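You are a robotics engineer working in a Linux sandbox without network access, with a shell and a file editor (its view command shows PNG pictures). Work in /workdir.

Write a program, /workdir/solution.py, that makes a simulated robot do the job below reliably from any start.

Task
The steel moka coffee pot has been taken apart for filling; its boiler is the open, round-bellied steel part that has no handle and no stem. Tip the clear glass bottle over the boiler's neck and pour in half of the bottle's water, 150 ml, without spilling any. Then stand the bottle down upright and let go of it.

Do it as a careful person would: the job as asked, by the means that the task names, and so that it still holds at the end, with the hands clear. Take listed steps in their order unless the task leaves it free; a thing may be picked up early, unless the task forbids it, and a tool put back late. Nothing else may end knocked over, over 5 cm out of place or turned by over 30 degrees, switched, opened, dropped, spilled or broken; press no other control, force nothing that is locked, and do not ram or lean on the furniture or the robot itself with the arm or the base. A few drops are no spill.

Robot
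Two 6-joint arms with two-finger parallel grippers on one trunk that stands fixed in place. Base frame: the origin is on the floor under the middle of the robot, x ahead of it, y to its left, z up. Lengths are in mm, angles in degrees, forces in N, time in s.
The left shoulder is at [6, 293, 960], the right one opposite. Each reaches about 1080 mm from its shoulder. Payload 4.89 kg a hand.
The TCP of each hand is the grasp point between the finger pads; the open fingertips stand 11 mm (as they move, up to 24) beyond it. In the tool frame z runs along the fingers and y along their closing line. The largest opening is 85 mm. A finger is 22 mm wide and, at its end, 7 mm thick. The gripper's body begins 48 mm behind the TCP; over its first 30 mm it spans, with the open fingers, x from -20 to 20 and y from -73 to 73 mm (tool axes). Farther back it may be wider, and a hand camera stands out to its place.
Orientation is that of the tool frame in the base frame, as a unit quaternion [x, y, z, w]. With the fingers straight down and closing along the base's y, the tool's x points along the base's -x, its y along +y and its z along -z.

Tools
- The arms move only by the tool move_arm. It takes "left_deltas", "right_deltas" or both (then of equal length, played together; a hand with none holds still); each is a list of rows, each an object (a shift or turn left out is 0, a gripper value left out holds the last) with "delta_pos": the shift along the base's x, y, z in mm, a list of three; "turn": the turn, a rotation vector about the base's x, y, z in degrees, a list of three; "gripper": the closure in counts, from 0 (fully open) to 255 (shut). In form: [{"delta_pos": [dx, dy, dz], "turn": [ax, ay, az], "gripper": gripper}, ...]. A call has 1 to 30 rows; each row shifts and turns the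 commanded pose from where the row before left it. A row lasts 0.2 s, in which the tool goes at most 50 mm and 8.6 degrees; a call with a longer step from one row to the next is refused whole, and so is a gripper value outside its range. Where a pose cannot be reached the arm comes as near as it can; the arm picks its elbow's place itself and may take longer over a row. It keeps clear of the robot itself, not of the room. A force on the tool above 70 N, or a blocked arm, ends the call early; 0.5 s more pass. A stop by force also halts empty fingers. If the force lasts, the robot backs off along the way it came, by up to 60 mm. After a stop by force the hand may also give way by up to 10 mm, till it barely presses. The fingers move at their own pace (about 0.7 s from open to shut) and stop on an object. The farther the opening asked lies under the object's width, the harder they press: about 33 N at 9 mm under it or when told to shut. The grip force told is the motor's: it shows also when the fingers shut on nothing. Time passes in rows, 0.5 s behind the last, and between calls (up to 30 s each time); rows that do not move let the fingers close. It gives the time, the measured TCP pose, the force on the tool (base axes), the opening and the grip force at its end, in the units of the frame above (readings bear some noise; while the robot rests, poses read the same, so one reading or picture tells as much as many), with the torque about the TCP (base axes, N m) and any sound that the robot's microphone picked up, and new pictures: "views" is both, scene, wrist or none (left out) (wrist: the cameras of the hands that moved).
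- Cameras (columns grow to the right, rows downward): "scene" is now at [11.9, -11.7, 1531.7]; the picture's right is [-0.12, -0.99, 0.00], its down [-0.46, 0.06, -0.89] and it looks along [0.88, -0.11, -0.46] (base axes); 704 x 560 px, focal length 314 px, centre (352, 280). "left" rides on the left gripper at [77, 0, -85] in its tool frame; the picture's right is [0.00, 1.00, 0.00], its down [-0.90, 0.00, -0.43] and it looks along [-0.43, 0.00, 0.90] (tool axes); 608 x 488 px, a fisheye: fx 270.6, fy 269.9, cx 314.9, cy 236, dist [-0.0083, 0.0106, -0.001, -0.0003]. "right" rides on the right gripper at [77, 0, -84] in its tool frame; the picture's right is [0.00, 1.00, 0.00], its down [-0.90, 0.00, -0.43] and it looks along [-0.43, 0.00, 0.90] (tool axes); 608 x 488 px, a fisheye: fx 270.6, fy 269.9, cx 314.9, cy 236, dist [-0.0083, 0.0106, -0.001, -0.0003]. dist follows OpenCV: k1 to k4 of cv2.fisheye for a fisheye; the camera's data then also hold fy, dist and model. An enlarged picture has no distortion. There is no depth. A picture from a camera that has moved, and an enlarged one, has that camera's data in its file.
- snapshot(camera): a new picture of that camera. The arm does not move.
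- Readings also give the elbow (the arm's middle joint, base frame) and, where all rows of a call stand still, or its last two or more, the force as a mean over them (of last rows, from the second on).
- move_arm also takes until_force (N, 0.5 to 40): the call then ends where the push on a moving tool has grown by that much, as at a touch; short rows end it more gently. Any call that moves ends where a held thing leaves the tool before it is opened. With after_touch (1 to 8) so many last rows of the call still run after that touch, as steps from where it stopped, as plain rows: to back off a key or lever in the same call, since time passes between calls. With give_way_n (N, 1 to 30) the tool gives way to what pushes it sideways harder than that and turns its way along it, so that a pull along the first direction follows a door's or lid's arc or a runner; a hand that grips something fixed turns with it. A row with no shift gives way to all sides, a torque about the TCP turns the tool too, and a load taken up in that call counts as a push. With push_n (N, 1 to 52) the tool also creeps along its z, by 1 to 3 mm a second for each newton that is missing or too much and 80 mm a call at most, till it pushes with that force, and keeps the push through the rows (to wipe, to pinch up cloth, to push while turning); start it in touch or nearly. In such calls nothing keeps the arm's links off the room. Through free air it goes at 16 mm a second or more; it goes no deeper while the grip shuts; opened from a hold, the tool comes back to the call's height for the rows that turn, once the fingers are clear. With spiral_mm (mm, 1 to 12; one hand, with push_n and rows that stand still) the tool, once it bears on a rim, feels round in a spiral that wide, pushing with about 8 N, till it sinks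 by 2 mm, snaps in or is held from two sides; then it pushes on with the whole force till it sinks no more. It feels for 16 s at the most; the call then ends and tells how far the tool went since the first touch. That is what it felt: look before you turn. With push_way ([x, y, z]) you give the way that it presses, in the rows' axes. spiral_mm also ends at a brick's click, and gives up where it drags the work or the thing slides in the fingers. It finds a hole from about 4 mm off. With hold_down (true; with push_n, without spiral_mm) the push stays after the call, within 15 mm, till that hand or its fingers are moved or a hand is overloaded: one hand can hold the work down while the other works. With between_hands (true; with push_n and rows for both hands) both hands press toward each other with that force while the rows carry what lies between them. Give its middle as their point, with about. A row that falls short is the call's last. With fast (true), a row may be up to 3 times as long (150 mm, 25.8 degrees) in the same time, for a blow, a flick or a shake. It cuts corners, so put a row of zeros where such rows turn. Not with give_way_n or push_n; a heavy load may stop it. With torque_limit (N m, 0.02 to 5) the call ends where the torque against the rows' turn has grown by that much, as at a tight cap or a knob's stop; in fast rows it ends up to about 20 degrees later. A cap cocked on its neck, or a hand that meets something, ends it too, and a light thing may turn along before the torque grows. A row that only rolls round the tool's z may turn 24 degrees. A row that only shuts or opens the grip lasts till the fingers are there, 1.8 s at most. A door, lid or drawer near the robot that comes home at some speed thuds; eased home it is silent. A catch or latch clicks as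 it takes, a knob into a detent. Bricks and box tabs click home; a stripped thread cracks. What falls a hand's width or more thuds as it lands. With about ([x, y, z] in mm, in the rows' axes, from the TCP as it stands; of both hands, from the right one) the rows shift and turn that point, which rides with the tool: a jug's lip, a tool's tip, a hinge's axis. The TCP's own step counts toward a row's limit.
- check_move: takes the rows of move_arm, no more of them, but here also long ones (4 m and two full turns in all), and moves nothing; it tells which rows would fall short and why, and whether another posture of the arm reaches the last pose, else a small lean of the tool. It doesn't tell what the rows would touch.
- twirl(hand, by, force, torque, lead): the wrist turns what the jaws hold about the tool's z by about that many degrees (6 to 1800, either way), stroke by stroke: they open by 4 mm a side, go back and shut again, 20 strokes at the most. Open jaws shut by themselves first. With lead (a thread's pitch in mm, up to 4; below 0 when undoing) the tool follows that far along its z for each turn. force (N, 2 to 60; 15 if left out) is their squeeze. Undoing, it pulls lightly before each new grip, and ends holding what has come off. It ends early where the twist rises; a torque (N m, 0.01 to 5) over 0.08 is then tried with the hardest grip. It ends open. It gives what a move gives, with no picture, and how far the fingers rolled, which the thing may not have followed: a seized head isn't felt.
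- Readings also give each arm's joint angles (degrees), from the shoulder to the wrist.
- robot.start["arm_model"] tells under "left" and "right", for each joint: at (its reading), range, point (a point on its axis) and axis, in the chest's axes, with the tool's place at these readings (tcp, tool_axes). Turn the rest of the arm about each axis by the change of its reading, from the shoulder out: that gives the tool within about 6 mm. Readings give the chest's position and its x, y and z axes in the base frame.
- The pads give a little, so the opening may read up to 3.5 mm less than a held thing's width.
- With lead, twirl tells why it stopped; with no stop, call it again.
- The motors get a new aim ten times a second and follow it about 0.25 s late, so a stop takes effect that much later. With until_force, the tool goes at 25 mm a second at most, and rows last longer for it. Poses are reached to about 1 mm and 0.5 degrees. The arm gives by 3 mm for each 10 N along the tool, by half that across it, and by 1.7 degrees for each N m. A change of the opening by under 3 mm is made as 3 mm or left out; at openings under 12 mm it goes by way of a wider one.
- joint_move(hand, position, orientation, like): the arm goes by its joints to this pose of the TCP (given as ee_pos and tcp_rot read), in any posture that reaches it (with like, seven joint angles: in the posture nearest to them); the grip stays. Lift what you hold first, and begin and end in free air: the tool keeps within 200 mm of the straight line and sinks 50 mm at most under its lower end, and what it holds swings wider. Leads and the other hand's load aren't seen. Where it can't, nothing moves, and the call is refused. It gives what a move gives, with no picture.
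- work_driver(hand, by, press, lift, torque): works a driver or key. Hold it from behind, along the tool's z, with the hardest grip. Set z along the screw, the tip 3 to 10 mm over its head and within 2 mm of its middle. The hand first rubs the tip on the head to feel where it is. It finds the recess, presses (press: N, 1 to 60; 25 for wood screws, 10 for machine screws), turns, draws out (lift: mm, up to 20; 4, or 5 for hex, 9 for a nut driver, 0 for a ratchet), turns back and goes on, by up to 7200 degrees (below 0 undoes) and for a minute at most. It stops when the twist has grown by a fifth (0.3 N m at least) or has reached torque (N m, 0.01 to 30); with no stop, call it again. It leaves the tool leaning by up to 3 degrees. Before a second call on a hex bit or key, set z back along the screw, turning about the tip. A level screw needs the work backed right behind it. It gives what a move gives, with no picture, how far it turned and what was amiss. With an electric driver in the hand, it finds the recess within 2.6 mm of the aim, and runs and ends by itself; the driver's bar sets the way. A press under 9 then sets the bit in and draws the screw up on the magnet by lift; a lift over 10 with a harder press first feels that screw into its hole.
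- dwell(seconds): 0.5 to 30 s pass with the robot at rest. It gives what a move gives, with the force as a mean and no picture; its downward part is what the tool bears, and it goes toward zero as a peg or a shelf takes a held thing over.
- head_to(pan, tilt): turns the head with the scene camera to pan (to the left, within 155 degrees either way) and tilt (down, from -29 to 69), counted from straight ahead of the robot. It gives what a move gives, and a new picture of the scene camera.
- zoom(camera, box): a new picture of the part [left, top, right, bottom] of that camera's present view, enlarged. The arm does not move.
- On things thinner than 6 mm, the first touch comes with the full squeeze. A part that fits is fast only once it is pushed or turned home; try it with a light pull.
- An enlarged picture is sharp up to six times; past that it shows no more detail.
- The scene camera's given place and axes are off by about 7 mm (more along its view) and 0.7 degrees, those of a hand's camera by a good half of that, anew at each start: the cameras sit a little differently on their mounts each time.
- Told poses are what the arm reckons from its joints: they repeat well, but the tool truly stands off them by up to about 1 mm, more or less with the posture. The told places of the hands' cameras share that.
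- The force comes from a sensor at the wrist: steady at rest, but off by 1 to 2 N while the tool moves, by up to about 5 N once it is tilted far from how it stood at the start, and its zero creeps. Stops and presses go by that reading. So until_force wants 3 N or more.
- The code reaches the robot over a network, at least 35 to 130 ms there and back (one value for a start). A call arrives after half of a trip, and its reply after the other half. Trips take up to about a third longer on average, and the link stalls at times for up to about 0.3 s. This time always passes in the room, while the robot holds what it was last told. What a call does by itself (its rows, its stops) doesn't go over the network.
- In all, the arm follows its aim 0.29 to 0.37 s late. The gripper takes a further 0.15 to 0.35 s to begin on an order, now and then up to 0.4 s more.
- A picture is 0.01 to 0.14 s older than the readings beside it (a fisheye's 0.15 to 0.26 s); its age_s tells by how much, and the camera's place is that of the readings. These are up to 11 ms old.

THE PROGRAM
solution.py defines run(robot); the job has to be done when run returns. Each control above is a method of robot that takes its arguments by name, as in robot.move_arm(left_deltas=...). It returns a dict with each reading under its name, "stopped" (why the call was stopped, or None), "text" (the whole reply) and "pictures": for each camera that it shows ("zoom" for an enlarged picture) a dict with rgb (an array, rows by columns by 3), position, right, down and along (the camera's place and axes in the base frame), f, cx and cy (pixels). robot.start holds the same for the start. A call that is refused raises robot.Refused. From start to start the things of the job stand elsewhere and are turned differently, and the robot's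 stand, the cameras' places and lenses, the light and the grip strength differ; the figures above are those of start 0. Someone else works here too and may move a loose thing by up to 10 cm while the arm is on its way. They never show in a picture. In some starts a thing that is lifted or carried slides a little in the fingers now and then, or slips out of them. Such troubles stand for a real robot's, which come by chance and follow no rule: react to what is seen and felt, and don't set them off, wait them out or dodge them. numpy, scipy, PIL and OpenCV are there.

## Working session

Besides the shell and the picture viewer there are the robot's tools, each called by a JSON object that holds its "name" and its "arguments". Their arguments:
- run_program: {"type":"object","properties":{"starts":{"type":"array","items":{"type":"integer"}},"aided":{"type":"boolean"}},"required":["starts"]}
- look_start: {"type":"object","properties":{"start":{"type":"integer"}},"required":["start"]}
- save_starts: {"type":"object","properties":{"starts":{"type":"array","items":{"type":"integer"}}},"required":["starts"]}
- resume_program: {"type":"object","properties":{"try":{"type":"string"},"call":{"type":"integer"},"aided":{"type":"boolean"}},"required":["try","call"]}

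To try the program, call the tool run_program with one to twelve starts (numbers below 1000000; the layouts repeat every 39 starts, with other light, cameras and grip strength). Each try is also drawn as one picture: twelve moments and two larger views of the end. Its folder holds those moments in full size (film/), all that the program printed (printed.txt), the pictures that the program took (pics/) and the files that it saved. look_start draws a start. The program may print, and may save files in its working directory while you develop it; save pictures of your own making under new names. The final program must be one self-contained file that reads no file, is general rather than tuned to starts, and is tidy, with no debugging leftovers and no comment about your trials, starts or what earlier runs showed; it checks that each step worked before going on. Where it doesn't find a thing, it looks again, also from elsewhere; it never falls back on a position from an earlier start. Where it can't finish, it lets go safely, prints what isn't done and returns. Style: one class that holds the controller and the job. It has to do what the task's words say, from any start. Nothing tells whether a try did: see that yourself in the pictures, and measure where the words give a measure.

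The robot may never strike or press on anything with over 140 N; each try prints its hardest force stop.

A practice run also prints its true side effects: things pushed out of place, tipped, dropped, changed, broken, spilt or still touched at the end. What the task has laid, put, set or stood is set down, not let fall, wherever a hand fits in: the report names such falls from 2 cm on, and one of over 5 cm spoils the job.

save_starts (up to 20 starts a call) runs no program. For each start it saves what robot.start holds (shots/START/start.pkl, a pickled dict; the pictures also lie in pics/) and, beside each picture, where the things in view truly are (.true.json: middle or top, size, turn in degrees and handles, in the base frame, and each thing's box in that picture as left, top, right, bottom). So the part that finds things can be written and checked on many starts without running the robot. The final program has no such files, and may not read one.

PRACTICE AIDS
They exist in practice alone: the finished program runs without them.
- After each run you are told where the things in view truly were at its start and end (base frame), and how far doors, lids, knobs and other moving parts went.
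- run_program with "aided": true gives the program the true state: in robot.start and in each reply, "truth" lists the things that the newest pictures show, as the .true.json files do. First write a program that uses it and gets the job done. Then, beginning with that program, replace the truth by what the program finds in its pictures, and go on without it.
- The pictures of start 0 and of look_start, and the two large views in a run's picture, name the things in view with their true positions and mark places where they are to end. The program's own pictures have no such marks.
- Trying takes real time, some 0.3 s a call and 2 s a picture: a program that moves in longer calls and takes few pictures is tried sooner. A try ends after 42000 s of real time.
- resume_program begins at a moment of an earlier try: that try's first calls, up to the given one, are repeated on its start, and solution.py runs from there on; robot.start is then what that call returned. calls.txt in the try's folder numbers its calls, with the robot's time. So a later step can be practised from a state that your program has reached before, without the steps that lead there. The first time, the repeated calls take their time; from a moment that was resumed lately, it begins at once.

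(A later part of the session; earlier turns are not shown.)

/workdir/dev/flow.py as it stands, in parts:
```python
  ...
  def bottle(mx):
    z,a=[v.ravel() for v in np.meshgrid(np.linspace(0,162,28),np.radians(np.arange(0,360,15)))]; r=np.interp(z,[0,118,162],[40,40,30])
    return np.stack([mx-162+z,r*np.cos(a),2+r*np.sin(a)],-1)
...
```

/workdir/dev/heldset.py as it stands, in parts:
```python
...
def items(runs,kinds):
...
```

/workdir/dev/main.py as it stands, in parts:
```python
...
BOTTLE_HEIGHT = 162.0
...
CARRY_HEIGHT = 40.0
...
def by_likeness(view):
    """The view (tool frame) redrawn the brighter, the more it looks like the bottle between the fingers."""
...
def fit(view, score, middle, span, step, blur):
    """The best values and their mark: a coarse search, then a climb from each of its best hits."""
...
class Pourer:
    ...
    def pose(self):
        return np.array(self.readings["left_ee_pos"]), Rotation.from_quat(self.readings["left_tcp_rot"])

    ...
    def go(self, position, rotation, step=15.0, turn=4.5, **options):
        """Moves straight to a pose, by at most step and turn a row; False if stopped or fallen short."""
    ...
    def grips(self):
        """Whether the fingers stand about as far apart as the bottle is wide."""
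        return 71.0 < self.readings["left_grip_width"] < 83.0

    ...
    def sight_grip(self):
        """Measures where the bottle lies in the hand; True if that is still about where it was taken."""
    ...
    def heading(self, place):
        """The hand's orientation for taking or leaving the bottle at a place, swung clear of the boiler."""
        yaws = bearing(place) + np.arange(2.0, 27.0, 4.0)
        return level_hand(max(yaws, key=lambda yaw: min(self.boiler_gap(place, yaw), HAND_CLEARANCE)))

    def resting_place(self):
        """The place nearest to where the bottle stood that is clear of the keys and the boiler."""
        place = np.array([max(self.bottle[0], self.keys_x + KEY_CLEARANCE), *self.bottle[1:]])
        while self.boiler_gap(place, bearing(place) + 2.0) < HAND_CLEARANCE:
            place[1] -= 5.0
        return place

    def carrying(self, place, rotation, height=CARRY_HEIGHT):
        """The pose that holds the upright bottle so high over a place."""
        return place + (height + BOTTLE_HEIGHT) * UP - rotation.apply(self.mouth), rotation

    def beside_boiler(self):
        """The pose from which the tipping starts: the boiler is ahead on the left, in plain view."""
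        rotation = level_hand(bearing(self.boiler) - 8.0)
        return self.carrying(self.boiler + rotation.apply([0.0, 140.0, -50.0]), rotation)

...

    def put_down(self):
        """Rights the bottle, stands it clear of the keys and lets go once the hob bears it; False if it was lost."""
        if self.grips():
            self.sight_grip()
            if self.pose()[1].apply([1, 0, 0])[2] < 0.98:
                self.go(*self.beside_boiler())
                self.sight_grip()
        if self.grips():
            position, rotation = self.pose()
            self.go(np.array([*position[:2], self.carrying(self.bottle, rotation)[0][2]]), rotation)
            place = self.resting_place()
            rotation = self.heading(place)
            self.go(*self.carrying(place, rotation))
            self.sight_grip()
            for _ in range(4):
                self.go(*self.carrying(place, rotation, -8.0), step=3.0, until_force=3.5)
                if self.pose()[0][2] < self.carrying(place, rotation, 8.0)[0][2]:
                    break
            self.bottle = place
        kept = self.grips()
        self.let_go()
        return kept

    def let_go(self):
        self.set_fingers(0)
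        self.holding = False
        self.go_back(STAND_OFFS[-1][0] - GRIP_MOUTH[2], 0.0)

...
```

```bash
cd /workdir/runs; grep -E "held|^> (pour|put_down|aim|let_go)|^<|w[0-7][0-9]?\.[0-9] " 018_start63/log.txt | cut -c1-110 | sed -n '1,58p'; cd ../dev; cat > ht2.py <<'EOF'
import time,numpy as np
from heldset import *
np.set_printoptions(precision=1,suppress=True,linewidth=200)
n=0;T=0;bad=0;M=[]
for it in items(['016','017','018'],['held']):
    e=it['e']
    if e is None: continue
    t=time.time()
    v,m=fit(by_likeness(it['view']),held_score,np.array([54.,0,2,0]),(43.5,.8,16,9),(1.5,.8,2.,3.),2.0); T+=time.time()-t; n+=1
    if e[0]<46 or abs(v[0]-e[0])>3 or m<.33: print(it['name'],it['ctx'],'old',it['v'],it['mark'],'new',v,'%.2f'%m,'true',e,it['width'])
print(n,T/n)
EOF
timeout 560 python ht2.py
```

```text
      fit held #6 [88.8 -0.2  1.  -0.3] 0.44 true [89.7  0.3  1.9]
    15 move_arm n1 t25.8 p[ 773.8 -265.3  968.8] w77.6 f[3.7 1.6 4.7] 
    16 move_arm n5 t27.7 p[ 775.5 -266.5 1008.7] w77.6 f[ 3.5  1.8 -2.4] 
> pour
      fit held #7 [88.6  0.   1.  -0.3] 0.40 true [89.3  0.1  2.1]
> aim
    18 move_arm n16 t32.8 p[ 811.6  -42.9 1011.3] w78.4 f[ 4.3  1.2 -2.7] 
      fit held #8 [47.9 -0.4  7.   0.3] 0.47 true [47.7  0.8  6.8]
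    20 dwell n0 t35.0 p[ 811.6  -43.1 1011.3] w78.4 f[ 4.3  1.3 -2.7] 
< aim False
> put_down
      fit held #9 [47.9 -0.3  7.   0.3] 0.47 true [47.7  0.6  6.7]
    22 dwell n0 t37.1 p[ 811.6  -43.1 1011.3] w78.4 f[ 4.3  1.2 -2.7] 
    23 move_arm n3 t38.5 p[ 811.8  -42.9 1049.7] w78.4 f[ 3.7  1.3 -2.8] 
    24 move_arm n15 t42.3 p[ 797.1 -261.6 1049.5] w78.4 f[ 3.3  2.3 -2.4] 
      fit held #10 [47.8 -0.2  7.2  0.6] 0.48 true [48.5  1.2  7.1]
    26 dwell n0 t44.5 p[ 797.1 -261.5 1049.7] w78.4 f[ 3.4  2.6 -2.1] 
    27 move_arm n17 t48.5 p[ 796.7 -261.7 1010.5] w78.4 f[ 3.9  2.1 -0.2] stopped in row 17 (left hand): the f
> let_go
      fit held #18 [89.2  0.1  1.8 -0.3] 0.40 true [90.3 -0.2  1.5]
    46 move_arm n1 t78.7 p[ 799.5 -266.1  967.6] w78.4 f[3.4 1.7 2.4] 
    47 move_arm n6 t81.5 p[ 801.  -266.9 1009.9] w76.8 f[1.9 3.5 4.3] 
> pour
      fit held #19 [48.  -0.2  2.6  0.9] 0.52 true [48.1  0.2  1.5]
    49 dwell n0 t83.8 p[ 800.9 -266.8 1009.9] w76.8 f[4.2 1.5 5. ] 
> put_down
      fit held #20 [48.  -0.2  2.6  0.9] 0.52 true [48.1  0.8  0.9]
    51 dwell n0 t85.9 p[ 801.  -266.9 1009.9] w76.8 f[3.  2.4 4.4] 
    52 move_arm n3 t87.5 p[ 801.2 -266.2 1047.4] w67.9 f[3.5 3.5 4. ] stopped in row 3 (left hand): the held t
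      fit held #21 [65.5  0.1  8.6  5.1] 0.24 true [10.6 -0.2 -1.7]
    54 dwell n0 t89.7 p[ 801.1 -266.2 1047.3] w67.9 f[3.6 3.4 2.3] 
> let_go
< put_down False
      fit held #28 [89.7 -0.1  1.4 -0.3] 0.45 true [90.   0.2  1.8]
    71 move_arm n1 t117.5 p[ 798.7 -263.5  968.1] w77.2 f[2.2 3.4 1.7] 
    72 move_arm n5 t119.3 p[ 799.1 -263.8 1008.9] w76.4 f[3.7 1.5 2.5] 
> pour
      fit held #29 [48.7  0.3  7.6  0.6] 0.56 true [49.1 -0.   6.5]
    74 dwell n0 t121.5 p[ 799.  -263.7 1008.9] w76.4 f[3.7 1.5 1.3] 
> put_down
      fit held #30 [48.7  0.3  7.8  0.6] 0.56 true [49.1 -0.   6.6]
    76 dwell n0 t123.7 p[ 799.  -263.7 1008.9] w76.4 f[2.4 2.5 1.1] 
    77 move_arm n3 t125.2 p[ 799.4 -263.6 1048.9] w67.1 f[4.  3.  3.3] stopped in row 3 (left hand): the held 
      fit held #31 [65.2  0.   8.8  5.1] 0.23 true [9.1 0.5 6.3]
    79 dwell n0 t127.4 p[ 799.5 -263.7 1048.9] w66.7 f[3.  2.6 2.8] 
> let_go
< put_down False
      fit held #38 [88.9 -0.2  2.  -0. ] 0.42 true [89.7  0.5  1.3]
    96 move_arm n1 t154.4 p[ 803.4 -266.7  968.4] w76.8 f[2.2 3.3 2. ] 
    97 move_arm n5 t156.2 p[ 804.1 -267.5 1008.1] w76.8 f[ 2.9  2.5 -3.1] 
> pour
      fit held #39 [89.8  0.1  1.8 -0.3] 0.45 true [89.9  0.6  1.7]
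> aim
    99 move_arm n16 t161.4 p[ 817.   -41.5 1009.2] w76.0 f[ 3.2  1.3 -2.4] 
      fit held #40 [84.2  0.1 -0.8 -1.8] 0.43 true [84.8  0.3  2.5]
> aim
    102 move_arm n13 t166.8 p[ 888.5  -23.5 1025.6] w76.0 f[ 3.2  1.5 -3. ] 
      fit held #42 [85.2 -0.5 -1.4 -2.4] 0.46 true [84.9  0.2  2.2]
016_start33#35 put_down old [69.7  2.1 -0.8 -4.8] 0.37 new [63.   1.   9.   6.3] 0.35 true [70.2  0.4  2.4] 76.0
016_start33#47 put_down old [37.2  0.2  4.2  0.9] 0.24 new [24.9 -0.2  1.2 -2.1] 0.41 true [24.8 -0.7  3.1] 73.3
017_start62#7 pour old [89.4  0.5  1.6 -0.3] 0.39 new [25.6  0.3  1.6 -0.9] 0.34 true [89.8  0.   0.9] 76.8
017_start63#18 close_in old [88.9 -0.2  1.2 -0.3] 0.42 new [31.2 -0.3  1.4 -1.2] 0.35 true [89.9 -0.4  1.4] 85.0
017_start63#22 put_down old [54.4 -0.6 -7.  -9.6] 0.18 new [16.5 -0.3  1.  -4.8] 0.44 true [16.2  0.1  6. ] 69.8
018_start33#25 put_down old [83.5 -0.8 -1.  -3. ] 0.33 new [83.2  1.5  1.8 -1.5] 0.32 true [83.5 -0.5  1.9] 76.0
018_start63#18 close_in old [89.2  0.1  1.8 -0.3] 0.4 new [30.8  0.1  2.2 -0.3] 0.35 true [90.3 -0.2  1.5] 85.0
018_start63#21 put_down old [65.5  0.1  8.6  5.1] 0.24 new [65.5  0.1  8.6  5.1] 0.24 true [10.6 -0.2 -1.7] 67.9
018_start63#31 put_down old [65.2  0.   8.8  5.1] 0.23 new [65.2  0.   9.   5.1] 0.23 true [9.1 0.5 6.3] 67.1
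209 1.248466370778791
```

```bash
cd /workdir/dev; cp main.py main_v4.py; python - <<'EOF'
s=open('main.py').read()
def rep(a,b):
    global s
    assert s.count(a)==1,a
    s=s.replace(a,b)
a=s.index('    def put_down(self):'); b=s.index('    def let_go(self):')
s=s[:a]+'''    def put_down(self):
        """Rights the bottle, stands it clear of the keys and lets go once the hob bears it; False if it was lost."""
        self.sight_grip()
        if self.pose()[1].apply([1, 0, 0])[2] < 0.98:
            self.go(*self.beside_boiler())
            self.sight_grip()
        place = self.resting_place()
        for spot, rotation in ((self.under_bottle()[0], self.pose()[1]), (place, self.heading(place))):
            if self.under_bottle()[1] > 4.0:  # a bottle that has slid down onto the hob stays there
                self.go(*self.carrying(spot, rotation))
                self.sight_grip()
        self.bottle, rotation = self.under_bottle()[0], self.pose()[1]
        for _ in range(4):
            self.go(*self.carrying(self.bottle, rotation, -8.0), step=3.0, until_force=3.5)
            if self.under_bottle()[1] < 8.0:
                break
        kept = self.grips()
        self.let_go()
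        return kept

'''+s[b:]
rep('''    def carrying(self, place, rotation, height=CARRY_HEIGHT):
''','''    def under_bottle(self):
        """The place on the hob under the held, upright bottle, and the gap between them."""
        position, rotation = self.pose()
        x, y, z = position + rotation.apply(self.mouth)
        return np.array([x, y, self.bottle[2]]), z - BOTTLE_HEIGHT - self.bottle[2]

    def carrying(self, place, rotation, height=CARRY_HEIGHT):
''')
open('main.py','w').write(s)
EOF
awk 'length>120' main.py; cat main.py wrap.py > ../solution.py; cat >> ../solution.py <<'EOF'

_run0 = run


def run(robot):
    _run0(robot)
    print("slides", [l.split("[")[1].split()[0] for l in _LOG if "fit held" in l])
EOF
```

```text
(no output)
```

{"name": "run_program", "arguments": {"starts": [33,15,41,59,62,63,53,9], "aided": true}}

```text
start 33: the program ran to its end; ended at 112 s after 69 calls; force stops 0; side effects: none; picture: runs/019_start33/film.png
truly, at the start (base frame, mm): soda flask middle [780.0, -150.0, 977.0], turned 180.0 degrees; moka pot middle [905.0, 85.0, 940.0], turned -105.0 degrees; ramekin middle [510.0, -585.0, 1442.0], turned 180.0 degrees; hob four zone key middle [744.0, -190.0, 896.0], slid to -0.0 (shut 0.0, open 2.0); espresso cup middle [615.0, -567.0, 1457.0], turned 105.0 degrees; oven temperature dial middle [644.0, -130.0, 807.0], turned to 0.0 degrees (shut 0.0, open 260.0)
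truly, at the end (base frame, mm): soda flask middle [804.0, -152.0, 977.0], turned 180.0 degrees; moka pot middle [905.0, 85.0, 940.0], turned -105.0 degrees; hob two zone key middle [744.0, -110.0, 896.0], slid to -0.0 (shut 0.0, open 2.0); hob three zone key middle [744.0, -150.0, 896.0], slid to -0.0 (shut 0.0, open 2.0); hob four zone key middle [744.0, -190.0, 896.0], slid to -0.0 (shut 0.0, open 2.0); oven temperature dial middle [644.0, -130.0, 807.0], turned to 0.0 degrees (shut 0.0, open 260.0); oven mode dial middle [644.0, 210.0, 807.0], turned to 0.0 degrees (shut 0.0, open 270.0); ramekin middle [510.0, -585.0, 1442.0], turned 180.0 degrees; espresso cup middle [615.0, -567.0, 1457.0], turned 105.0 degrees; open caddy middle [890.0, -450.0, 970.0], turned -170.0 degrees
truly, parts that move: hob four zone key slides from 0 (shut) to 2 (open) mm: -0 at the start, -0 to -0 on the way, -0 at the end; oven temperature dial turns from 0 (shut) to 260 (open) degrees: 0 at the start, 0 to 0 on the way, 0 at the end; hob power key slides from 0 (shut) to 2 (open) mm: -0 at the start, -0 to -0 on the way, -0 at the end; hob minus key slides from 0 (shut) to 2 (open) mm: -0 at the start, -0 to -0 on the way, -0 at the end; hob plus key slides from 0 (shut) to 2 (open) mm: -0 at the start, -0 to -0 on the way, -0 at the end; oven mode dial turns from 0 (shut) to 270 (open) degrees: 0 at the start, 0 to 0 on the way, 0 at the end; moka pot lid turns from 0 (shut) to 105 (open) degrees: -0 at the start, -0 to -0 on the way, -0 at the end; hob one zone key slides from 0 (shut) to 2 (open) mm: -0 at the start, -0 to -0 on the way, -0 at the end
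Done: poured 147 of 301 ml; the bottle stands upright.
rounds 2 fails []
slides ['88.8', '58.9', '58.9', '58.9', '59.1', '88.3', '88.6', '88.3', '88.8', '88.9', '88.3', '88.3', '88.6']

start 15: the program ran to its end; ended at 65 s after 38 calls; force stops 0; side effects: none; picture: runs/019_start15/film.png
truly, at the start (base frame, mm): soda flask middle [780.0, -100.0, 977.0], turned 180.0 degrees; moka pot middle [873.0, 163.0, 940.0], turned 106.0 degrees; hob two zone key middle [744.0, -60.0, 896.0], slid to -0.0 (shut 0.0, open 2.0); ramekin middle [510.0, -535.0, 1442.0], turned 180.0 degrees
truly, at the end (base frame, mm): soda flask middle [795.0, -99.0, 977.0], turned -179.0 degrees; moka pot middle [873.0, 163.0, 940.0], turned 106.0 degrees; hob one zone key middle [744.0, -20.0, 896.0], slid to -0.0 (shut 0.0, open 2.0); hob two zone key middle [744.0, -60.0, 896.0], slid to -0.0 (shut 0.0, open 2.0); hob three zone key middle [744.0, -100.0, 896.0], slid to -0.0 (shut 0.0, open 2.0); hob four zone key middle [744.0, -140.0, 896.0], slid to -0.0 (shut 0.0, open 2.0); hob power key middle [744.0, 120.0, 896.0], slid to -0.0 (shut 0.0, open 2.0); oven temperature dial middle [644.0, -80.0, 807.0], turned to 0.0 degrees (shut 0.0, open 260.0); oven mode dial middle [644.0, 260.0, 807.0], turned to 0.0 degrees (shut 0.0, open 270.0); open caddy middle [835.0, -400.0, 970.0], turned -170.0 degrees; ramekin middle [510.0, -535.0, 1442.0], turned 180.0 degrees
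truly, parts that move: hob two zone key slides from 0 (shut) to 2 (open) mm: -0 at the start, -0 to -0 on the way, -0 at the end; hob power key slides from 0 (shut) to 2 (open) mm: -0 at the start, -0 to -0 on the way, -0 at the end; hob plus key slides from 0 (shut) to 2 (open) mm: -0 at the start, -0 to -0 on the way, -0 at the end; hob one zone key slides from 0 (shut) to 2 (open) mm: -0 at the start, -0 to -0 on the way, -0 at the end; oven mode dial turns from 0 (shut) to 270 (open) degrees: 0 at the start, 0 to 0 on the way, 0 at the end; oven temperature dial turns from 0 (shut) to 260 (open) degrees: 0 at the start, 0 to 0 on the way, 0 at the end; hob minus key slides from 0 (shut) to 2 (open) mm: -0 at the start, -0 to -0 on the way, -0 at the end; hob three zone key slides from 0 (shut) to 2 (open) mm: 1.5 at the start, -0 to 1.5 on the way, -0 at the end
Done: poured 148 of 305 ml; the bottle stands upright.
rounds 1 fails []
slides ['90.7', '89.8', '89.9', '90.4', '89.9', '90.1', '90.', '89.7']

start 41: the program ran to its end; ended at 73 s after 46 calls; force stops 0; side effects: none; picture: runs/019_start41/film.png
truly, at the start (base frame, mm): soda flask middle [780.0, -100.0, 977.0], turned 180.0 degrees; moka pot middle [981.0, 92.0, 940.0], turned -49.0 degrees; hob four zone key middle [744.0, -140.0, 896.0], slid to -0.0 (shut 0.0, open 2.0); hob two zone key middle [744.0, -60.0, 896.0], slid to -0.0 (shut 0.0, open 2.0); ramekin middle [510.0, -535.0, 1442.0], turned 180.0 degrees; serving dish middle [700.0, -460.0, 918.0], turned 180.0 degrees; espresso cup middle [615.0, -517.0, 1457.0], turned 105.0 degrees; oven temperature dial middle [644.0, -80.0, 807.0], turned to 0.0 degrees (shut 0.0, open 260.0); open caddy middle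 [835.0, -400.0, 970.0], turned -170.0 degrees; hob plus key middle [744.0, 40.0, 896.0], slid to -0.0 (shut 0.0, open 2.0)
truly, at the end (base frame, mm): soda flask middle [805.0, -105.0, 977.0], turned -177.0 degrees; moka pot middle [981.0, 92.0, 940.0], turned -49.0 degrees; hob two zone key middle [744.0, -60.0, 896.0], slid to -0.0 (shut 0.0, open 2.0); hob three zone key middle [744.0, -100.0, 896.0], slid to -0.0 (shut 0.0, open 2.0); hob four zone key middle [744.0, -140.0, 896.0], slid to -0.0 (shut 0.0, open 2.0); oven temperature dial middle [644.0, -80.0, 807.0], turned to 0.0 degrees (shut 0.0, open 260.0); oven mode dial middle [644.0, 260.0, 807.0], turned to 0.0 degrees (shut 0.0, open 270.0); open caddy middle [835.0, -400.0, 970.0], turned -170.0 degrees; ramekin middle [510.0, -535.0, 1442.0], turned 180.0 degrees; serving dish middle [700.0, -460.0, 918.0], turned 180.0 degrees; espresso cup middle [615.0, -517.0, 1457.0], turned 105.0 degrees; narrow drawer middle [861.0, -356.0, 785.0], slid to 0.0 (shut 0.0, open 405.0)
truly, parts that move: hob four zone key slides from 0 (shut) to 2 (open) mm: -0 at the start, -0 to -0 on the way, -0 at the end; hob two zone key slides from 0 (shut) to 2 (open) mm: -0 at the start, -0 to -0 on the way, -0 at the end; oven temperature dial turns from 0 (shut) to 260 (open) degrees: 0 at the start, 0 to 0 on the way, 0 at the end; hob plus key slides from 0 (shut) to 2 (open) mm: -0 at the start, -0 to -0 on the way, -0 at the end; hob power key slides from 0 (shut) to 2 (open) mm: -0 at the start, -0 to -0 on the way, -0 at the end; hob minus key slides from 0 (shut) to 2 (open) mm: -0 at the start, -0 to -0 on the way, -0 at the end; oven mode dial turns from 0 (shut) to 270 (open) degrees: 0 at the start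, 0 to 0 on the way, 0 at the end; hob one zone key slides from 0 (shut) to 2 (open) mm: -0 at the start, -0 to -0 on the way, -0 at the end
Done: poured 160 of 303 ml; the bottle stands upright.
rounds 1 fails []
slides ['88.2', '88.1', '89.', '88.8', '88.6', '88.9', '79.', '78.7', '79.3']

start 59: the program ran to its end; ended at 110 s after 74 calls; force stops 0; side effects: none; picture: runs/019_start59/film.png
truly, at the start (base frame, mm): soda flask middle [780.0, -150.0, 977.0], turned 180.0 degrees; moka pot middle [929.0, 146.0, 940.0], turned -61.0 degrees; hob four zone key middle [744.0, -190.0, 896.0], slid to -0.0 (shut 0.0, open 2.0); serving dish middle [686.0, -510.0, 918.0], turned 180.0 degrees; open caddy middle [821.0, -450.0, 970.0], turned -170.0 degrees; hob two zone key middle [744.0, -110.0, 896.0], slid to -0.0 (shut 0.0, open 2.0); moka pot lid middle [780.0, 441.0, 992.0], turned to -0.0 degrees (shut 0.0, open 105.0); sugar bowl middle [730.0, -585.0, 1450.0], turned 180.0 degrees; hob one zone key middle [744.0, -70.0, 896.0], slid to -0.0 (shut 0.0, open 2.0); hob power key middle [744.0, 70.0, 896.0], slid to -0.0 (shut 0.0, open 2.0); oven temperature dial middle [644.0, -130.0, 807.0], turned to -0.0 degrees (shut 0.0, open 260.0); oven mode dial middle [644.0, 210.0, 807.0], turned to -0.0 degrees (shut 0.0, open 270.0); hob minus key middle [744.0, 30.0, 896.0], slid to -0.0 (shut 0.0, open 2.0); moka pot top middle [756.0, 440.0, 939.0], turned 180.0 degrees
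truly, at the end (base frame, mm): soda flask middle [804.0, -152.0, 977.0], turned 180.0 degrees; moka pot middle [929.0, 146.0, 940.0], turned -61.0 degrees; hob one zone key middle [744.0, -70.0, 896.0], slid to -0.0 (shut 0.0, open 2.0); hob two zone key middle [744.0, -110.0, 896.0], slid to -0.0 (shut 0.0, open 2.0); hob three zone key middle [744.0, -150.0, 896.0], slid to -0.0 (shut 0.0, open 2.0); hob four zone key middle [744.0, -190.0, 896.0], slid to -0.0 (shut 0.0, open 2.0); hob power key middle [744.0, 70.0, 896.0], slid to -0.0 (shut 0.0, open 2.0); oven temperature dial middle [644.0, -130.0, 807.0], turned to -0.0 degrees (shut 0.0, open 260.0); oven mode dial middle [644.0, 210.0, 807.0], turned to -0.0 degrees (shut 0.0, open 270.0); serving dish middle [686.0, -510.0, 918.0], turned 180.0 degrees; open caddy middle [821.0, -450.0, 970.0], turned -170.0 degrees; sugar bowl middle [730.0, -585.0, 1450.0], turned 180.0 degrees
truly, parts that move: hob four zone key slides from 0 (shut) to 2 (open) mm: -0 at the start, -0 to -0 on the way, -0 at the end; hob two zone key slides from 0 (shut) to 2 (open) mm: -0 at the start, -0 to -0 on the way, -0 at the end; moka pot lid turns from 0 (shut) to 105 (open) degrees: -0 at the start, -0 to -0 on the way, -0 at the end; hob one zone key slides from 0 (shut) to 2 (open) mm: -0 at the start, -0 to -0 on the way, -0 at the end; hob power key slides from 0 (shut) to 2 (open) mm: -0 at the start, -0 to -0 on the way, -0 at the end; oven temperature dial turns from 0 (shut) to 260 (open) degrees: -0 at the start, -0 to -0 on the way, -0 at the end; oven mode dial turns from 0 (shut) to 270 (open) degrees: -0 at the start, -0 to -0 on the way, -0 at the end; hob minus key slides from 0 (shut) to 2 (open) mm: -0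 at the start, -0 to -0 on the way, -0 at the end
Done: poured 149 of 303 ml; the bottle stands upright.
rounds 2 fails []
slides ['89.9', '71.2', '71.3', '70.8', '70.5', '89.2', '88.9', '89.3', '89.4', '89.7', '78.7', '79.6', '71.2']

start 62: the program ran to its end; ended at 110 s after 74 calls; force stops 0; side effects: none; picture: runs/019_start62/film.png
truly, at the start (base frame, mm): soda flask middle [780.0, -200.0, 977.0], turned 180.0 degrees; moka pot middle [972.0, 35.0, 940.0], turned 113.0 degrees
truly, at the end (base frame, mm): soda flask middle [810.0, -210.0, 977.0], turned 178.0 degrees; moka pot middle [972.0, 35.0, 940.0], turned 113.0 degrees; hob two zone key middle [744.0, -160.0, 896.0], slid to -0.0 (shut 0.0, open 2.0); hob three zone key middle [744.0, -200.0, 896.0], slid to -0.0 (shut 0.0, open 2.0); hob four zone key middle [744.0, -240.0, 896.0], slid to -0.0 (shut 0.0, open 2.0); oven temperature dial middle [644.0, -180.0, 807.0], turned to 0.0 degrees (shut 0.0, open 260.0); oven mode dial middle [644.0, 160.0, 807.0], turned to 0.0 degrees (shut 0.0, open 270.0); open caddy middle [850.0, -500.0, 970.0], turned -170.0 degrees; narrow drawer middle [861.0, -456.0, 785.0], slid to 0.0 (shut 0.0, open 405.0)
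truly, parts that move: oven mode dial turns from 0 (shut) to 270 (open) degrees: 0 at the start, 0 to 0 on the way, 0 at the end; moka pot lid turns from 0 (shut) to 105 (open) degrees: -0 at the start, -0 to -0 on the way, -0 at the end; oven temperature dial turns from 0 (shut) to 260 (open) degrees: 0 at the start, 0 to 0 on the way, 0 at the end; hob power key slides from 0 (shut) to 2 (open) mm: -0 at the start, -0 to -0 on the way, -0 at the end; hob minus key slides from 0 (shut) to 2 (open) mm: -0 at the start, -0 to -0 on the way, -0 at the end; hob plus key slides from 0 (shut) to 2 (open) mm: -0 at the start, -0 to -0 on the way, -0 at the end; hob one zone key slides from 0 (shut) to 2 (open) mm: -0 at the start, -0 to -0 on the way, -0 at the end; hob two zone key slides from 0 (shut) to 2 (open) mm: -0 at the start, -0 to -0 on the way, -0 at the end
Done: poured 154 of 302 ml; the bottle stands upright.
rounds 2 fails []
slides ['89.', '49.4', '49.5', '88.9', '89.1', '89.2', '89.2', '82.5', '83.3', '83.3', '69.1', '69.', '69.1']

start 63: the program ran to its end; ended at 69 s after 40 calls; force stops 0; side effects: none; picture: runs/019_start63/film.png
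truly, at the start (base frame, mm): soda flask middle [775.0, -267.0, 977.0], turned 61.0 degrees; moka pot middle [933.0, 52.0, 940.0], turned -52.0 degrees
truly, at the end (base frame, mm): soda flask middle [803.0, -268.0, 977.0], turned 67.0 degrees; moka pot middle [933.0, 52.0, 940.0], turned -51.0 degrees; hob two zone key middle [744.0, -210.0, 896.0], slid to -0.0 (shut 0.0, open 2.0); hob three zone key middle [744.0, -250.0, 896.0], slid to -0.0 (shut 0.0, open 2.0); hob four zone key middle [744.0, -290.0, 896.0], slid to -0.0 (shut 0.0, open 2.0); oven temperature dial middle [644.0, -230.0, 807.0], turned to -0.0 degrees (shut 0.0, open 260.0); oven mode dial middle [644.0, 110.0, 807.0], turned to 0.0 degrees (shut 0.0, open 270.0); open caddy middle [845.0, -550.0, 970.0], turned -170.0 degrees; narrow drawer middle [861.0, -506.0, 785.0], slid to 0.0 (shut 0.0, open 405.0); serving dish middle [710.0, -610.0, 918.0], turned -180.0 degrees
truly, parts that move: oven mode dial turns from 0 (shut) to 270 (open) degrees: 0 at the start, 0 to 0 on the way, 0 at the end; moka pot lid turns from 0 (shut) to 105 (open) degrees: -0 at the start, -0 to -0 on the way, -0 at the end; hob power key slides from 0 (shut) to 2 (open) mm: -0 at the start, -0 to -0 on the way, -0 at the end; hob minus key slides from 0 (shut) to 2 (open) mm: -0 at the start, -0 to -0 on the way, -0 at the end; hob plus key slides from 0 (shut) to 2 (open) mm: -0 at the start, -0 to -0 on the way, -0 at the end; hob one zone key slides from 0 (shut) to 2 (open) mm: -0 at the start, -0 to -0 on the way, -0 at the end; hob two zone key slides from 0 (shut) to 2 (open) mm: -0 at the start, -0 to -0 on the way, -0 at the end; hob three zone key slides from 0 (shut) to 2 (open) mm: 1.5 at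 the start, -0 to 1.5 on the way, -0 at the end
Done: poured 148 of 303 ml; the bottle stands upright.
rounds 1 fails []
slides ['88.6', '89.2', '88.6', '85.3', '85.6', '84.5', '84.7', '84.8']

start 53: the program ran to its end; ended at 140 s after 94 calls; force stops 0; side effects: none; picture: runs/019_start53/film.png
truly, at the start (base frame, mm): soda flask middle [780.0, -200.0, 977.0], turned 180.0 degrees; moka pot middle [914.0, -37.0, 940.0], turned 68.0 degrees; hob four zone key middle [744.0, -240.0, 896.0], slid to -0.0 (shut 0.0, open 2.0); hob two zone key middle [744.0, -160.0, 896.0], slid to -0.0 (shut 0.0, open 2.0)
truly, at the end (base frame, mm): soda flask middle [801.0, -204.0, 977.0], turned 178.0 degrees; moka pot middle [914.0, -37.0, 940.0], turned 68.0 degrees; hob two zone key middle [744.0, -160.0, 896.0], slid to -0.0 (shut 0.0, open 2.0); hob three zone key middle [744.0, -200.0, 896.0], slid to -0.0 (shut 0.0, open 2.0); hob four zone key middle [744.0, -240.0, 896.0], slid to -0.0 (shut 0.0, open 2.0); oven temperature dial middle [644.0, -180.0, 807.0], turned to 0.0 degrees (shut 0.0, open 260.0); oven mode dial middle [644.0, 160.0, 807.0], turned to -0.0 degrees (shut 0.0, open 270.0); open caddy middle [851.0, -500.0, 970.0], turned -170.0 degrees; espresso cup middle [615.0, -617.0, 1457.0], turned 105.0 degrees
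truly, parts that move: hob four zone key slides from 0 (shut) to 2 (open) mm: -0 at the start, -0 to -0 on the way, -0 at the end; hob two zone key slides from 0 (shut) to 2 (open) mm: -0 at the start, -0 to -0 on the way, -0 at the end; hob power key slides from 0 (shut) to 2 (open) mm: -0 at the start, -0 to -0 on the way, -0 at the end; oven mode dial turns from 0 (shut) to 270 (open) degrees: -0 at the start, -0 to -0 on the way, -0 at the end; moka pot lid turns from 0 (shut) to 105 (open) degrees: -0 at the start, -0 to -0 on the way, -0 at the end; oven temperature dial turns from 0 (shut) to 260 (open) degrees: 0 at the start, 0 to 0 on the way, 0 at the end; hob minus key slides from 0 (shut) to 2 (open) mm: -0 at the start, -0 to -0 on the way, -0 at the end; hob plus key slides from 0 (shut) to 2 (open) mm: -0 at the start, -0 to -0 on the way, -0 at the end
Done: poured 148 of 303 ml; the bottle stands upright.
rounds 3 fails []
slides ['90.', '64.4', '64.6', '64.9', '64.3', '90.2', '49.9', '49.9', '89.2', '89.2', '88.9', '89.1', '89.2', '88.9', '88.9', '89.3']

start 9: the program ran to its end; ended at 103 s after 66 calls; force stops 0; side effects: none; picture: runs/019_start9/film.png
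truly, at the start (base frame, mm): soda flask middle [780.0, -200.0, 977.0], turned 180.0 degrees; moka pot middle [898.0, 105.0, 940.0], turned 86.0 degrees
truly, at the end (base frame, mm): soda flask middle [813.0, -208.0, 977.0], turned 178.0 degrees; moka pot middle [898.0, 105.0, 940.0], turned 86.0 degrees; hob two zone key middle [744.0, -160.0, 896.0], slid to -0.0 (shut 0.0, open 2.0); hob three zone key middle [744.0, -200.0, 896.0], slid to -0.0 (shut 0.0, open 2.0); hob four zone key middle [744.0, -240.0, 896.0], slid to -0.0 (shut 0.0, open 2.0); oven temperature dial middle [644.0, -180.0, 807.0], turned to 0.0 degrees (shut 0.0, open 260.0); oven mode dial middle [644.0, 160.0, 807.0], turned to -0.0 degrees (shut 0.0, open 270.0); open caddy middle [890.0, -486.0, 970.0], turned -170.0 degrees; serving dish middle [755.0, -546.0, 918.0], turned 180.0 degrees; narrow drawer middle [861.0, -456.0, 785.0], slid to 0.0 (shut 0.0, open 405.0)
truly, parts that move: oven mode dial turns from 0 (shut) to 270 (open) degrees: -0 at the start, -0 to -0 on the way, -0 at the end; moka pot lid turns from 0 (shut) to 105 (open) degrees: -0 at the start, -0 to -0 on the way, -0 at the end; oven temperature dial turns from 0 (shut) to 260 (open) degrees: 0 at the start, 0 to 0 on the way, 0 at the end; hob power key slides from 0 (shut) to 2 (open) mm: -0 at the start, -0 to -0 on the way, -0 at the end; hob minus key slides from 0 (shut) to 2 (open) mm: -0 at the start, -0 to -0 on the way, -0 at the end; hob plus key slides from 0 (shut) to 2 (open) mm: -0 at the start, -0 to -0 on the way, -0 at the end; hob one zone key slides from 0 (shut) to 2 (open) mm: -0 at the start, -0 to -0 on the way, -0 at the end; hob two zone key slides from 0 (shut) to 2 (open)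 mm: -0 at the start, -0 to -0 on the way, -0 at the end
Done: poured 145 of 302 ml; the bottle stands upright.
rounds 2 fails []
slides ['89.2', '49.3', '49.6', '88.', '88.2', '85.5', '85.3', '85.5', '82.9', '83.1', '77.6']
```

```bash
cd /workdir/runs; for s in 62 9; do awk '/^> pour/{n++} n==1' 019_start$s/log.txt | head -14 | cut -c1-120; echo; done; cd ../dev; cp main.py ../solution.py; cd ..; python -B -c "import solution; print('ok')"; grep -nE "truth|open\(|pickle|_LOG" solution.py; sed -n '1,58p;/^class Pourer/,$p' solution.py
```

```text
> pour
      fit held #7 [49.4 -0.5  4.2  0.9] 0.45 true [50.1  0.3  3.3]
    18 dwell n0 t28.0 p[ 776.6 -198.6 1008.9] w76.5 f[-1.8  1.5  4.7] 
> put_down
      fit held #8 [49.5 -0.4  4.4  0.9] 0.45 true [50.1  0.4  3.4]
    20 dwell n0 t30.1 p[ 776.6 -198.6 1008.8] w76.5 f[-1.9  1.5  4.7] 
    21 move_arm n4 t31.3 p[ 776.9 -198.9 1008.8] w76.5 f[-0.8  2.5  1.3] stopped in row 3 (left hand): the force on the 
> let_go
    22 move_arm n1 t32.7 p[ 776.9 -198.9 1008.9] w85.2 f[-1.1  2.7  2.3] 
    23 move_arm n5 t34.4 p[ 720.5 -152.5 1009.7] w85.2 f[-0.9  2.6  2.2] 
> close_in
    24 move_arm n2 t35.6 p[ 721.3 -154.7  967.2] w85.2 f[-0.7  2.9  2.2] 
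      fit fingers #9 [-0.8  4.5  0.2] 0.55 
      fit standing #9 [ 777.4 -202.   894.6] 0.68 err [-0.6  0.  -1.4] water 302

> pour
      fit held #7 [49.3  0.6  4.4  4.8] 0.38 true [47.7  0.  -0.7]
    18 dwell n0 t27.6 p[ 780.3 -200.3 1010.2] w76.2 f[-3.  -0.2  6.8] 
> put_down
      fit held #8 [49.6  0.4  4.8  5.1] 0.39 true [47.8 -0.1 -0.6]
    20 dwell n0 t29.7 p[ 780.3 -200.3 1010.2] w76.2 f[-3.1 -0.3  6.6] 
    21 move_arm n4 t30.9 p[ 780.6 -200.4 1010.3] w76.2 f[-1.7  0.2  1.9] stopped in row 3 (left hand): the force on the 
> let_go
    22 move_arm n1 t32.2 p[ 780.6 -200.4 1010.4] w85.1 f[-2.3  0.1  3.6] 
    23 move_arm n5 t33.9 p[ 724.  -154.4 1010.2] w85.1 f[-2.2  0.4  3.7] 
> close_in
    24 move_arm n2 t35.0 p[ 725.  -156.5  968.7] w85.1 f[-2.1  1.2  3.7] 
      fit fingers #9 [ 0.2 -2.  -2.7] 0.53 
      fit standing #9 [ 779.7 -200.4  895.8] 0.60 err [ 0.7  0.6 -0.2] water 302

ok
"""Pours 150 ml of water from the glass bottle into the moka pot's boiler.

The left hand does the job, held level with its camera on top, so that the tool's x points
up, its y to the right and its z ahead. Things are found by fitting their outlines to the
edges in that camera's pictures. Lengths are in mm, angles in degrees, volumes in ml.
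"""

import itertools

import cv2
import numpy as np
from scipy.spatial.transform import Rotation

UP = np.array([0.0, 0.0, 1.0])

# The job
DOSE = 150.0
DOSE_TOLERANCE = 13.0
ROUNDS = 14

# The things; a thing's place is the middle of its foot
BOTTLE_HEIGHT = 162.0
BOTTLE_PROFILE = ([0.0, 118.0, BOTTLE_HEIGHT], [40.1, 40.1, 30.0])  # heights, outer radii
BOTTLE_WALL = 2.7
BOTTLE_FLOOR = 4.5
BORE = BOTTLE_PROFILE[1][0] - BOTTLE_WALL
LIP = np.array([0.0, -29.0, 0.0])  # from the middle of the mouth, in tool axes
BOILER_HEIGHT = 88.0
BOILER_NECK = (40.0, 43.5)  # inner and outer radius
KEY_OFFSETS = (0, 40, 80, 140, 180, 220, 260)  # the hob's keys, from the left one
WORKTOP = np.array([850.0, 0.0, 894.0])  # middle of the area that is searched
WORKTOP_SPAN = (240.0, 480.0, 0.0)
MOVED_SPAN = (120.0, 120.0, 3.0)  # how far from its last place a thing is searched for

# The hand
ARM_FOOT = np.array([60.0, 420.0])  # the upright axis that the arm swings about
LEVEL_POSTURE = [14, -8, 0, 110, 10, -85, 0]
FINGER_TOP = (9.5, (44.0, 49.5), (-26.1, 7.9))  # x, y span and z span of an open finger's bright face
GRIP_CLOSURE = 66  # gives the full squeeze, but does not shut on a bottle that has slipped out
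GRIP_HEIGHT = 73.0
GRIP_MOUTH = np.array([BOTTLE_HEIGHT - GRIP_HEIGHT, 0.0, 2.0])  # the mouth in the tool frame
CARRY_HEIGHT = 40.0
KEY_CLEARANCE = 58.0  # from the bottle's axis to the row of keys
HAND_CLEARANCE = 138.0  # from the hand's axis to the boiler's axis
LOOKOUTS = (([540, 80, 1150], -18, 22), ([550, 50, 1100], -32, 14), ([520, 200, 1170], -8, 24))
STAND_OFFS = ((220, 70), (150, 35), (75, 0))  # how far behind and above the grip the hand stops to look
WIDE_BOX, NEAR_BOX, GRIP_BOX = [110, 90, 520, 330], [160, 70, 470, 390], [150, 25, 480, 450]

# The pour. A weak stream clings to the glass and a strong one overshoots the neck, so the
# bottle is tipped briskly to an even flow, and briskly back.
ROW_TIME = 0.2
ROW_TURN = 8.3  # the briskest tipping, in degrees a row
AIM_TILT = 56.0
FLOW = 52.0  # ml/s
LIP_SHORT = 3.0  # of the neck's middle
LIP_ABOVE = ([56, 64, 72, 80, 88, 95], [61, 52, 41, 30, 19, 13])  # tilts, heights over the rim
OUTFLOW = 0.667  # ml/s for each square mm of the water's head over the lip

class Pourer:
    """The controller of the left arm, and the job."""

    def __init__(self, robot):
        self.robot = robot
        self.readings = robot.start
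        self.camera_shift, self.camera_mark = np.zeros(3), 0.0
        self.bottle = self.boiler = self.keys_x = None
        self.mouth = GRIP_MOUTH
        self.holding = False
        self.first_water = self.water = None

    # Moving

    def call(self, control, **arguments):
        """Runs a control that moves or waits; False if it was stopped."""
        self.readings = getattr(self.robot, control)(**arguments)
        return not self.readings["stopped"]

    def pose(self):
        return np.array(self.readings["left_ee_pos"]), Rotation.from_quat(self.readings["left_tcp_rot"])

    def follow(self, poses, **options):
        """Moves through the poses, one a row; False if stopped. A hand that has lost the bottle stays put."""
        if self.holding and not self.grips():
            return False
        poses = [self.pose(), *poses]
        rows = [{"delta_pos": (end - start).tolist(), "turn": (after * before.inv()).as_rotvec(degrees=True).tolist()}
                for (start, before), (end, after) in zip(poses, poses[1:])]
        return all(self.call("move_arm", left_deltas=rows[i:i + 30], **options) for i in range(0, len(rows), 30))

    def go(self, position, rotation, step=15.0, turn=4.5, **options):
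        """Moves straight to a pose, by at most step and turn a row; False if stopped or fallen short."""
        start, before = self.pose()
        way, swing = position - start, (rotation * before.inv()).as_rotvec()
        rows = int(max(np.linalg.norm(way) / step, np.degrees(np.linalg.norm(swing)) / turn)) + 1
        shares = np.arange(1, rows + 1) / rows
        if not self.follow([(start + s * way, Rotation.from_rotvec(s * swing) * before) for s in shares], **options):
            return False
        end, after = self.pose()
        return np.linalg.norm(end - position) < 5.0 and np.degrees((after * rotation.inv()).magnitude()) < 2.5

    def go_back(self, back, up):
        position, rotation = self.pose()
        return self.go(position - rotation.apply([0, 0, back]) + up * UP, rotation)

    def set_fingers(self, closure):
        self.call("move_arm", left_deltas=[{"gripper": closure}])

    def grips(self):
        """Whether the fingers stand about as far apart as the bottle is wide."""
        return 71.0 < self.readings["left_grip_width"] < 83.0

    # Seeing

    def look(self, box=None):
        """A picture of the hand's camera, enlarged if a box is given, with its camera in the tool frame."""
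        reply = self.robot.zoom(camera="left", box=box) if box else self.robot.snapshot(camera="left")
        picture = reply["pictures"]["zoom" if box else "left"]
        position, rotation = self.pose()
        axes = rotation.inv().apply(np.array([picture["right"], picture["down"], picture["along"]]))
        place = rotation.inv().apply(np.array(picture["position"]) - position)
        return {**picture, "position": place, "axes": axes, "image": np.log(picture["rgb"].astype(np.float32) + 25.0)}

    def from_tool(self, view):
        """The view with its camera's true place on the hand."""
        return {**view, "position": view["position"] + self.camera_shift}

    def from_base(self, view):
        """The view with its camera's true place in the base frame."""
        position, rotation = self.pose()
        return {**view, "position": position + rotation.apply(view["position"] + self.camera_shift),
                "axes": rotation.apply(view["axes"])}

    def look_past_fingers(self, box):
        """A view in the base frame. The open fingers in it tell how the camera sits on its mount."""
        view = self.look(box)
        shift, mark = fit(view, fingers_score, np.zeros(3), (12, 9, 15), (1.5, 1.5, 1.5), 2.5)
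        if mark > max(self.camera_mark - 0.05, 0.4):
            self.camera_shift, self.camera_mark = shift, mark
        return self.from_base(view)

    def sight_bottle(self, view, middle, span, step, least):
        """Looks for the standing bottle, which has to show its water as well."""
        foot, _ = fit(view, standing_score, middle, span, (step, step, 4.0), 1.8)
        foot, mark = fit(view, standing_score, foot, (6.0, 6.0, 6.0), (1.2, 1.2, 1.2), 1.2)
        water = water_in(view, foot)
        if mark < least or water is None:
            return False
        self.bottle, self.water = foot, water
        return True

    def sight_boiler(self, view, score, middle, span, step):
        foot, mark = fit(view, score, middle, span, (step, step, 3.0), 1.8)
        if mark < 0.42:
            return False
        self.boiler = foot
        return True

    def sight_grip(self):
        """Measures where the bottle lies in the hand; True if that is still about where it was taken."""
        (x, _, z, lean), mark = fit(by_likeness(self.from_tool(self.look(GRIP_BOX))), held_score,
                                    np.array([70.0, 0.0, 2.0, 0.0]), (27, 0.8, 16, 9), (1.5, 0.8, 2.0, 3.0), 2.0)
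        if mark > 0.27:
            self.mouth = np.array([x, 0.0, z])
            if abs(x - GRIP_MOUTH[0]) < 9.0 and abs(z - GRIP_MOUTH[2]) < 11.0 and abs(lean) < 6.0:
                return True
        self.call("dwell", seconds=0.5)  # a new reading of the fingers tells whether it is still held
        return False

    # Planning

    def boiler_gap(self, place, yaw):
        """How far a level hand at this place and yaw passes from the boiler's axis."""
        _, right, ahead = level_hand(yaw).inv().apply(self.boiler - place)
        return np.hypot(right, max(ahead, 0.0))

    def heading(self, place):
        """The hand's orientation for taking or leaving the bottle at a place, swung clear of the boiler."""
        yaws = bearing(place) + np.arange(2.0, 27.0, 4.0)
        return level_hand(max(yaws, key=lambda yaw: min(self.boiler_gap(place, yaw), HAND_CLEARANCE)))

    def resting_place(self):
        """The place nearest to where the bottle stood that is clear of the keys and the boiler."""
        place = np.array([max(self.bottle[0], self.keys_x + KEY_CLEARANCE), *self.bottle[1:]])
        while self.boiler_gap(place, bearing(place) + 2.0) < HAND_CLEARANCE:
            place[1] -= 5.0
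        return place

    def under_bottle(self):
        """The place on the hob under the held, upright bottle, and the gap between them."""
        position, rotation = self.pose()
        x, y, z = position + rotation.apply(self.mouth)
        return np.array([x, y, self.bottle[2]]), z - BOTTLE_HEIGHT - self.bottle[2]

    def carrying(self, place, rotation, height=CARRY_HEIGHT):
        """The pose that holds the upright bottle so high over a place."""
        return place + (height + BOTTLE_HEIGHT) * UP - rotation.apply(self.mouth), rotation

    def beside_boiler(self):
        """The pose from which the tipping starts: the boiler is ahead on the left, in plain view."""
        rotation = level_hand(bearing(self.boiler) - 8.0)
        return self.carrying(self.boiler + rotation.apply([0.0, 140.0, -50.0]), rotation)

    def over_neck(self, tilt):
        """The pose that holds the bottle tipped to the left by tilt, with its lip over the boiler's neck."""
        upright = self.beside_boiler()[1]
        rotation = upright * Rotation.from_euler("z", -tilt, degrees=True)
        # A bottle that has slid down brings the lower finger nearer to the rim.
        finger_room = max(GRIP_MOUTH[0] - self.mouth[0], 0.0) * np.interp(tilt, [64, 80], [1.0, 0.0])
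        above = BOILER_HEIGHT + np.interp(tilt, *LIP_ABOVE) + finger_room
        lip = self.boiler + upright.apply([above, LIP_SHORT, 0.0])
        return lip - rotation.apply(self.mouth + LIP), rotation

    # The steps

    def level_the_hand(self):
        for position in ([520, 130, 1150], [500, 220, 1190], [460, 300, 1220]):
            try:
                if self.call("joint_move", hand="left", position=position, like=LEVEL_POSTURE,
                             orientation=level_hand(-15, 15).as_quat().tolist()):
                    return
            except self.robot.Refused:
                continue
        raise RuntimeError("the hand could not be turned level")

    def survey(self):
        """Finds the bottle, the boiler and the hob's keys, from one lookout after another."""
        bottle = boiler = False
        for position, yaw, pitch in LOOKOUTS:
            self.go(np.array(position), level_hand(yaw, pitch), step=35.0, turn=7.0)
            view = self.look_past_fingers(WIDE_BOX)
            bottle = bottle or self.sight_bottle(view, WORKTOP, WORKTOP_SPAN, 6.0, least=0.61)
            boiler = boiler or self.sight_boiler(view, boiler_score, WORKTOP, WORKTOP_SPAN, 6.0)
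            self.keys_x = self.keys_x or key_row(view, WORKTOP[2] + 4.0)
            if bottle and boiler and self.keys_x:
                return
        missing = "upright bottle" if not bottle else "boiler" if not boiler else "hob"
        raise RuntimeError(f"no {missing} was found")

    def close_in(self, back, up):
        """Goes to a stand-off from the bottle and looks, till the bottle is seen where the hand aims."""
        for _ in range(4):
            aim, rotation = self.bottle, self.heading(self.bottle)
            if not self.go(aim + rotation.apply([GRIP_HEIGHT + up, 0.0, -back]), rotation, step=25.0):
                return False
            if not self.sight_bottle(self.look_past_fingers(NEAR_BOX), aim, MOVED_SPAN, 3.0, least=0.52):
                return False
            if np.linalg.norm(self.bottle - aim) < 0.07 * back:
                return True
        return False

    def pick_up(self):
        """Takes the bottle round its body and lifts it; False, with an empty hand, if it wasn't there."""
        for back, up in STAND_OFFS:
            if not self.close_in(back, up):
                return False
            if up:  # the boiler may have been moved into the way; its neck shows only from above
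                self.sight_boiler(self.from_base(self.look()), boiler_score, self.boiler, MOVED_SPAN, 4.0)
        self.first_water = self.first_water or self.water
        self.mouth, rotation = GRIP_MOUTH, self.pose()[1]
        grip, _ = self.carrying(self.bottle, rotation, 0.0)
        lined_up = self.go(grip - rotation.apply([0.0, 0.0, 60.0]), rotation)
        if lined_up and self.go(grip, rotation, step=10.0) and self.sight_grip():
            self.set_fingers(GRIP_CLOSURE)
            self.holding = self.grips()
        if not self.holding:
            self.let_go()
            return False
        self.go(*self.carrying(self.bottle, rotation), step=8.0)
        return True

    def aim(self, pose, score, span):
        """Goes to a pose by the boiler and checks grip and boiler, till both are as the pose took them to be."""
        for _ in range(3):
            if not (self.go(*pose()) and self.grips() and self.sight_grip()):
                return False
            if not self.sight_boiler(self.from_base(self.look()), score, self.boiler, span, 3.0):
                return False
            if np.linalg.norm(pose()[0] - self.pose()[0]) < 12.0:
                return True
        return False

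    def pour(self):
        """Carries the bottle to the boiler and pours what is missing, unless grip or aim is in doubt."""
        tilts = stroke_for(self.water, self.first_water - DOSE)
        if (self.grips() and self.sight_grip()
                and self.aim(self.beside_boiler, boiler_score, MOVED_SPAN)
                and self.aim(lambda: self.over_neck(AIM_TILT), neck_score, (15.0, 15.0, 3.0))
                and self.go(*self.over_neck(AIM_TILT))):
            if not self.follow([self.over_neck(tilt) for tilt in tilts[1:]]):
                self.go(*self.over_neck(AIM_TILT), turn=ROW_TURN)

    def put_down(self):
        """Rights the bottle, stands it clear of the keys and lets go once the hob bears it; False if it was lost."""
        self.sight_grip()
        if self.pose()[1].apply([1, 0, 0])[2] < 0.98:
            self.go(*self.beside_boiler())
            self.sight_grip()
        place = self.resting_place()
        for spot, rotation in ((self.under_bottle()[0], self.pose()[1]), (place, self.heading(place))):
            if self.under_bottle()[1] > 4.0:  # a bottle that has slid down onto the hob stays there
                self.go(*self.carrying(spot, rotation))
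                self.sight_grip()
        self.bottle, rotation = self.under_bottle()[0], self.pose()[1]
        for _ in range(4):
            self.go(*self.carrying(self.bottle, rotation, -8.0), step=3.0, until_force=3.5)
            if self.under_bottle()[1] < 8.0:
                break
        kept = self.grips()
        self.let_go()
        return kept

    def let_go(self):
        self.set_fingers(0)
        self.holding = False
        self.go_back(STAND_OFFS[-1][0] - GRIP_MOUTH[2], 0.0)

    def poured(self):
        return self.first_water - self.water if self.first_water else 0.0

    def poured_enough(self):
        return self.poured() > DOSE - DOSE_TOLERANCE

    def do_job(self):
        self.level_the_hand()
        self.survey()
        for _ in range(ROUNDS):
            if self.pick_up():
                self.pour()
                if self.put_down() and self.close_in(*STAND_OFFS[-1]) and self.poured_enough():
                    return
            self.go_back(60.0, 70.0)
            self.survey()
            if self.poured_enough():
                return
        raise RuntimeError("the bottle could not be held over the boiler")

    def run(self):
        try:
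            self.do_job()
        except (RuntimeError, self.robot.Refused) as trouble:
            print(f"Not done: {trouble}. At the last look, {self.poured():.0f} of {DOSE:.0f} ml had left the bottle.")
            if self.holding:
                self.put_down()
        else:
            verdict = "Done" if self.poured() < DOSE + DOSE_TOLERANCE else "Not done, too much"
            print(f"{verdict}: poured {self.poured():.0f} of {self.first_water:.0f} ml; the bottle stands upright.")
        self.go_back(60.0, 70.0)


def run(robot):
    Pourer(robot).run()
```

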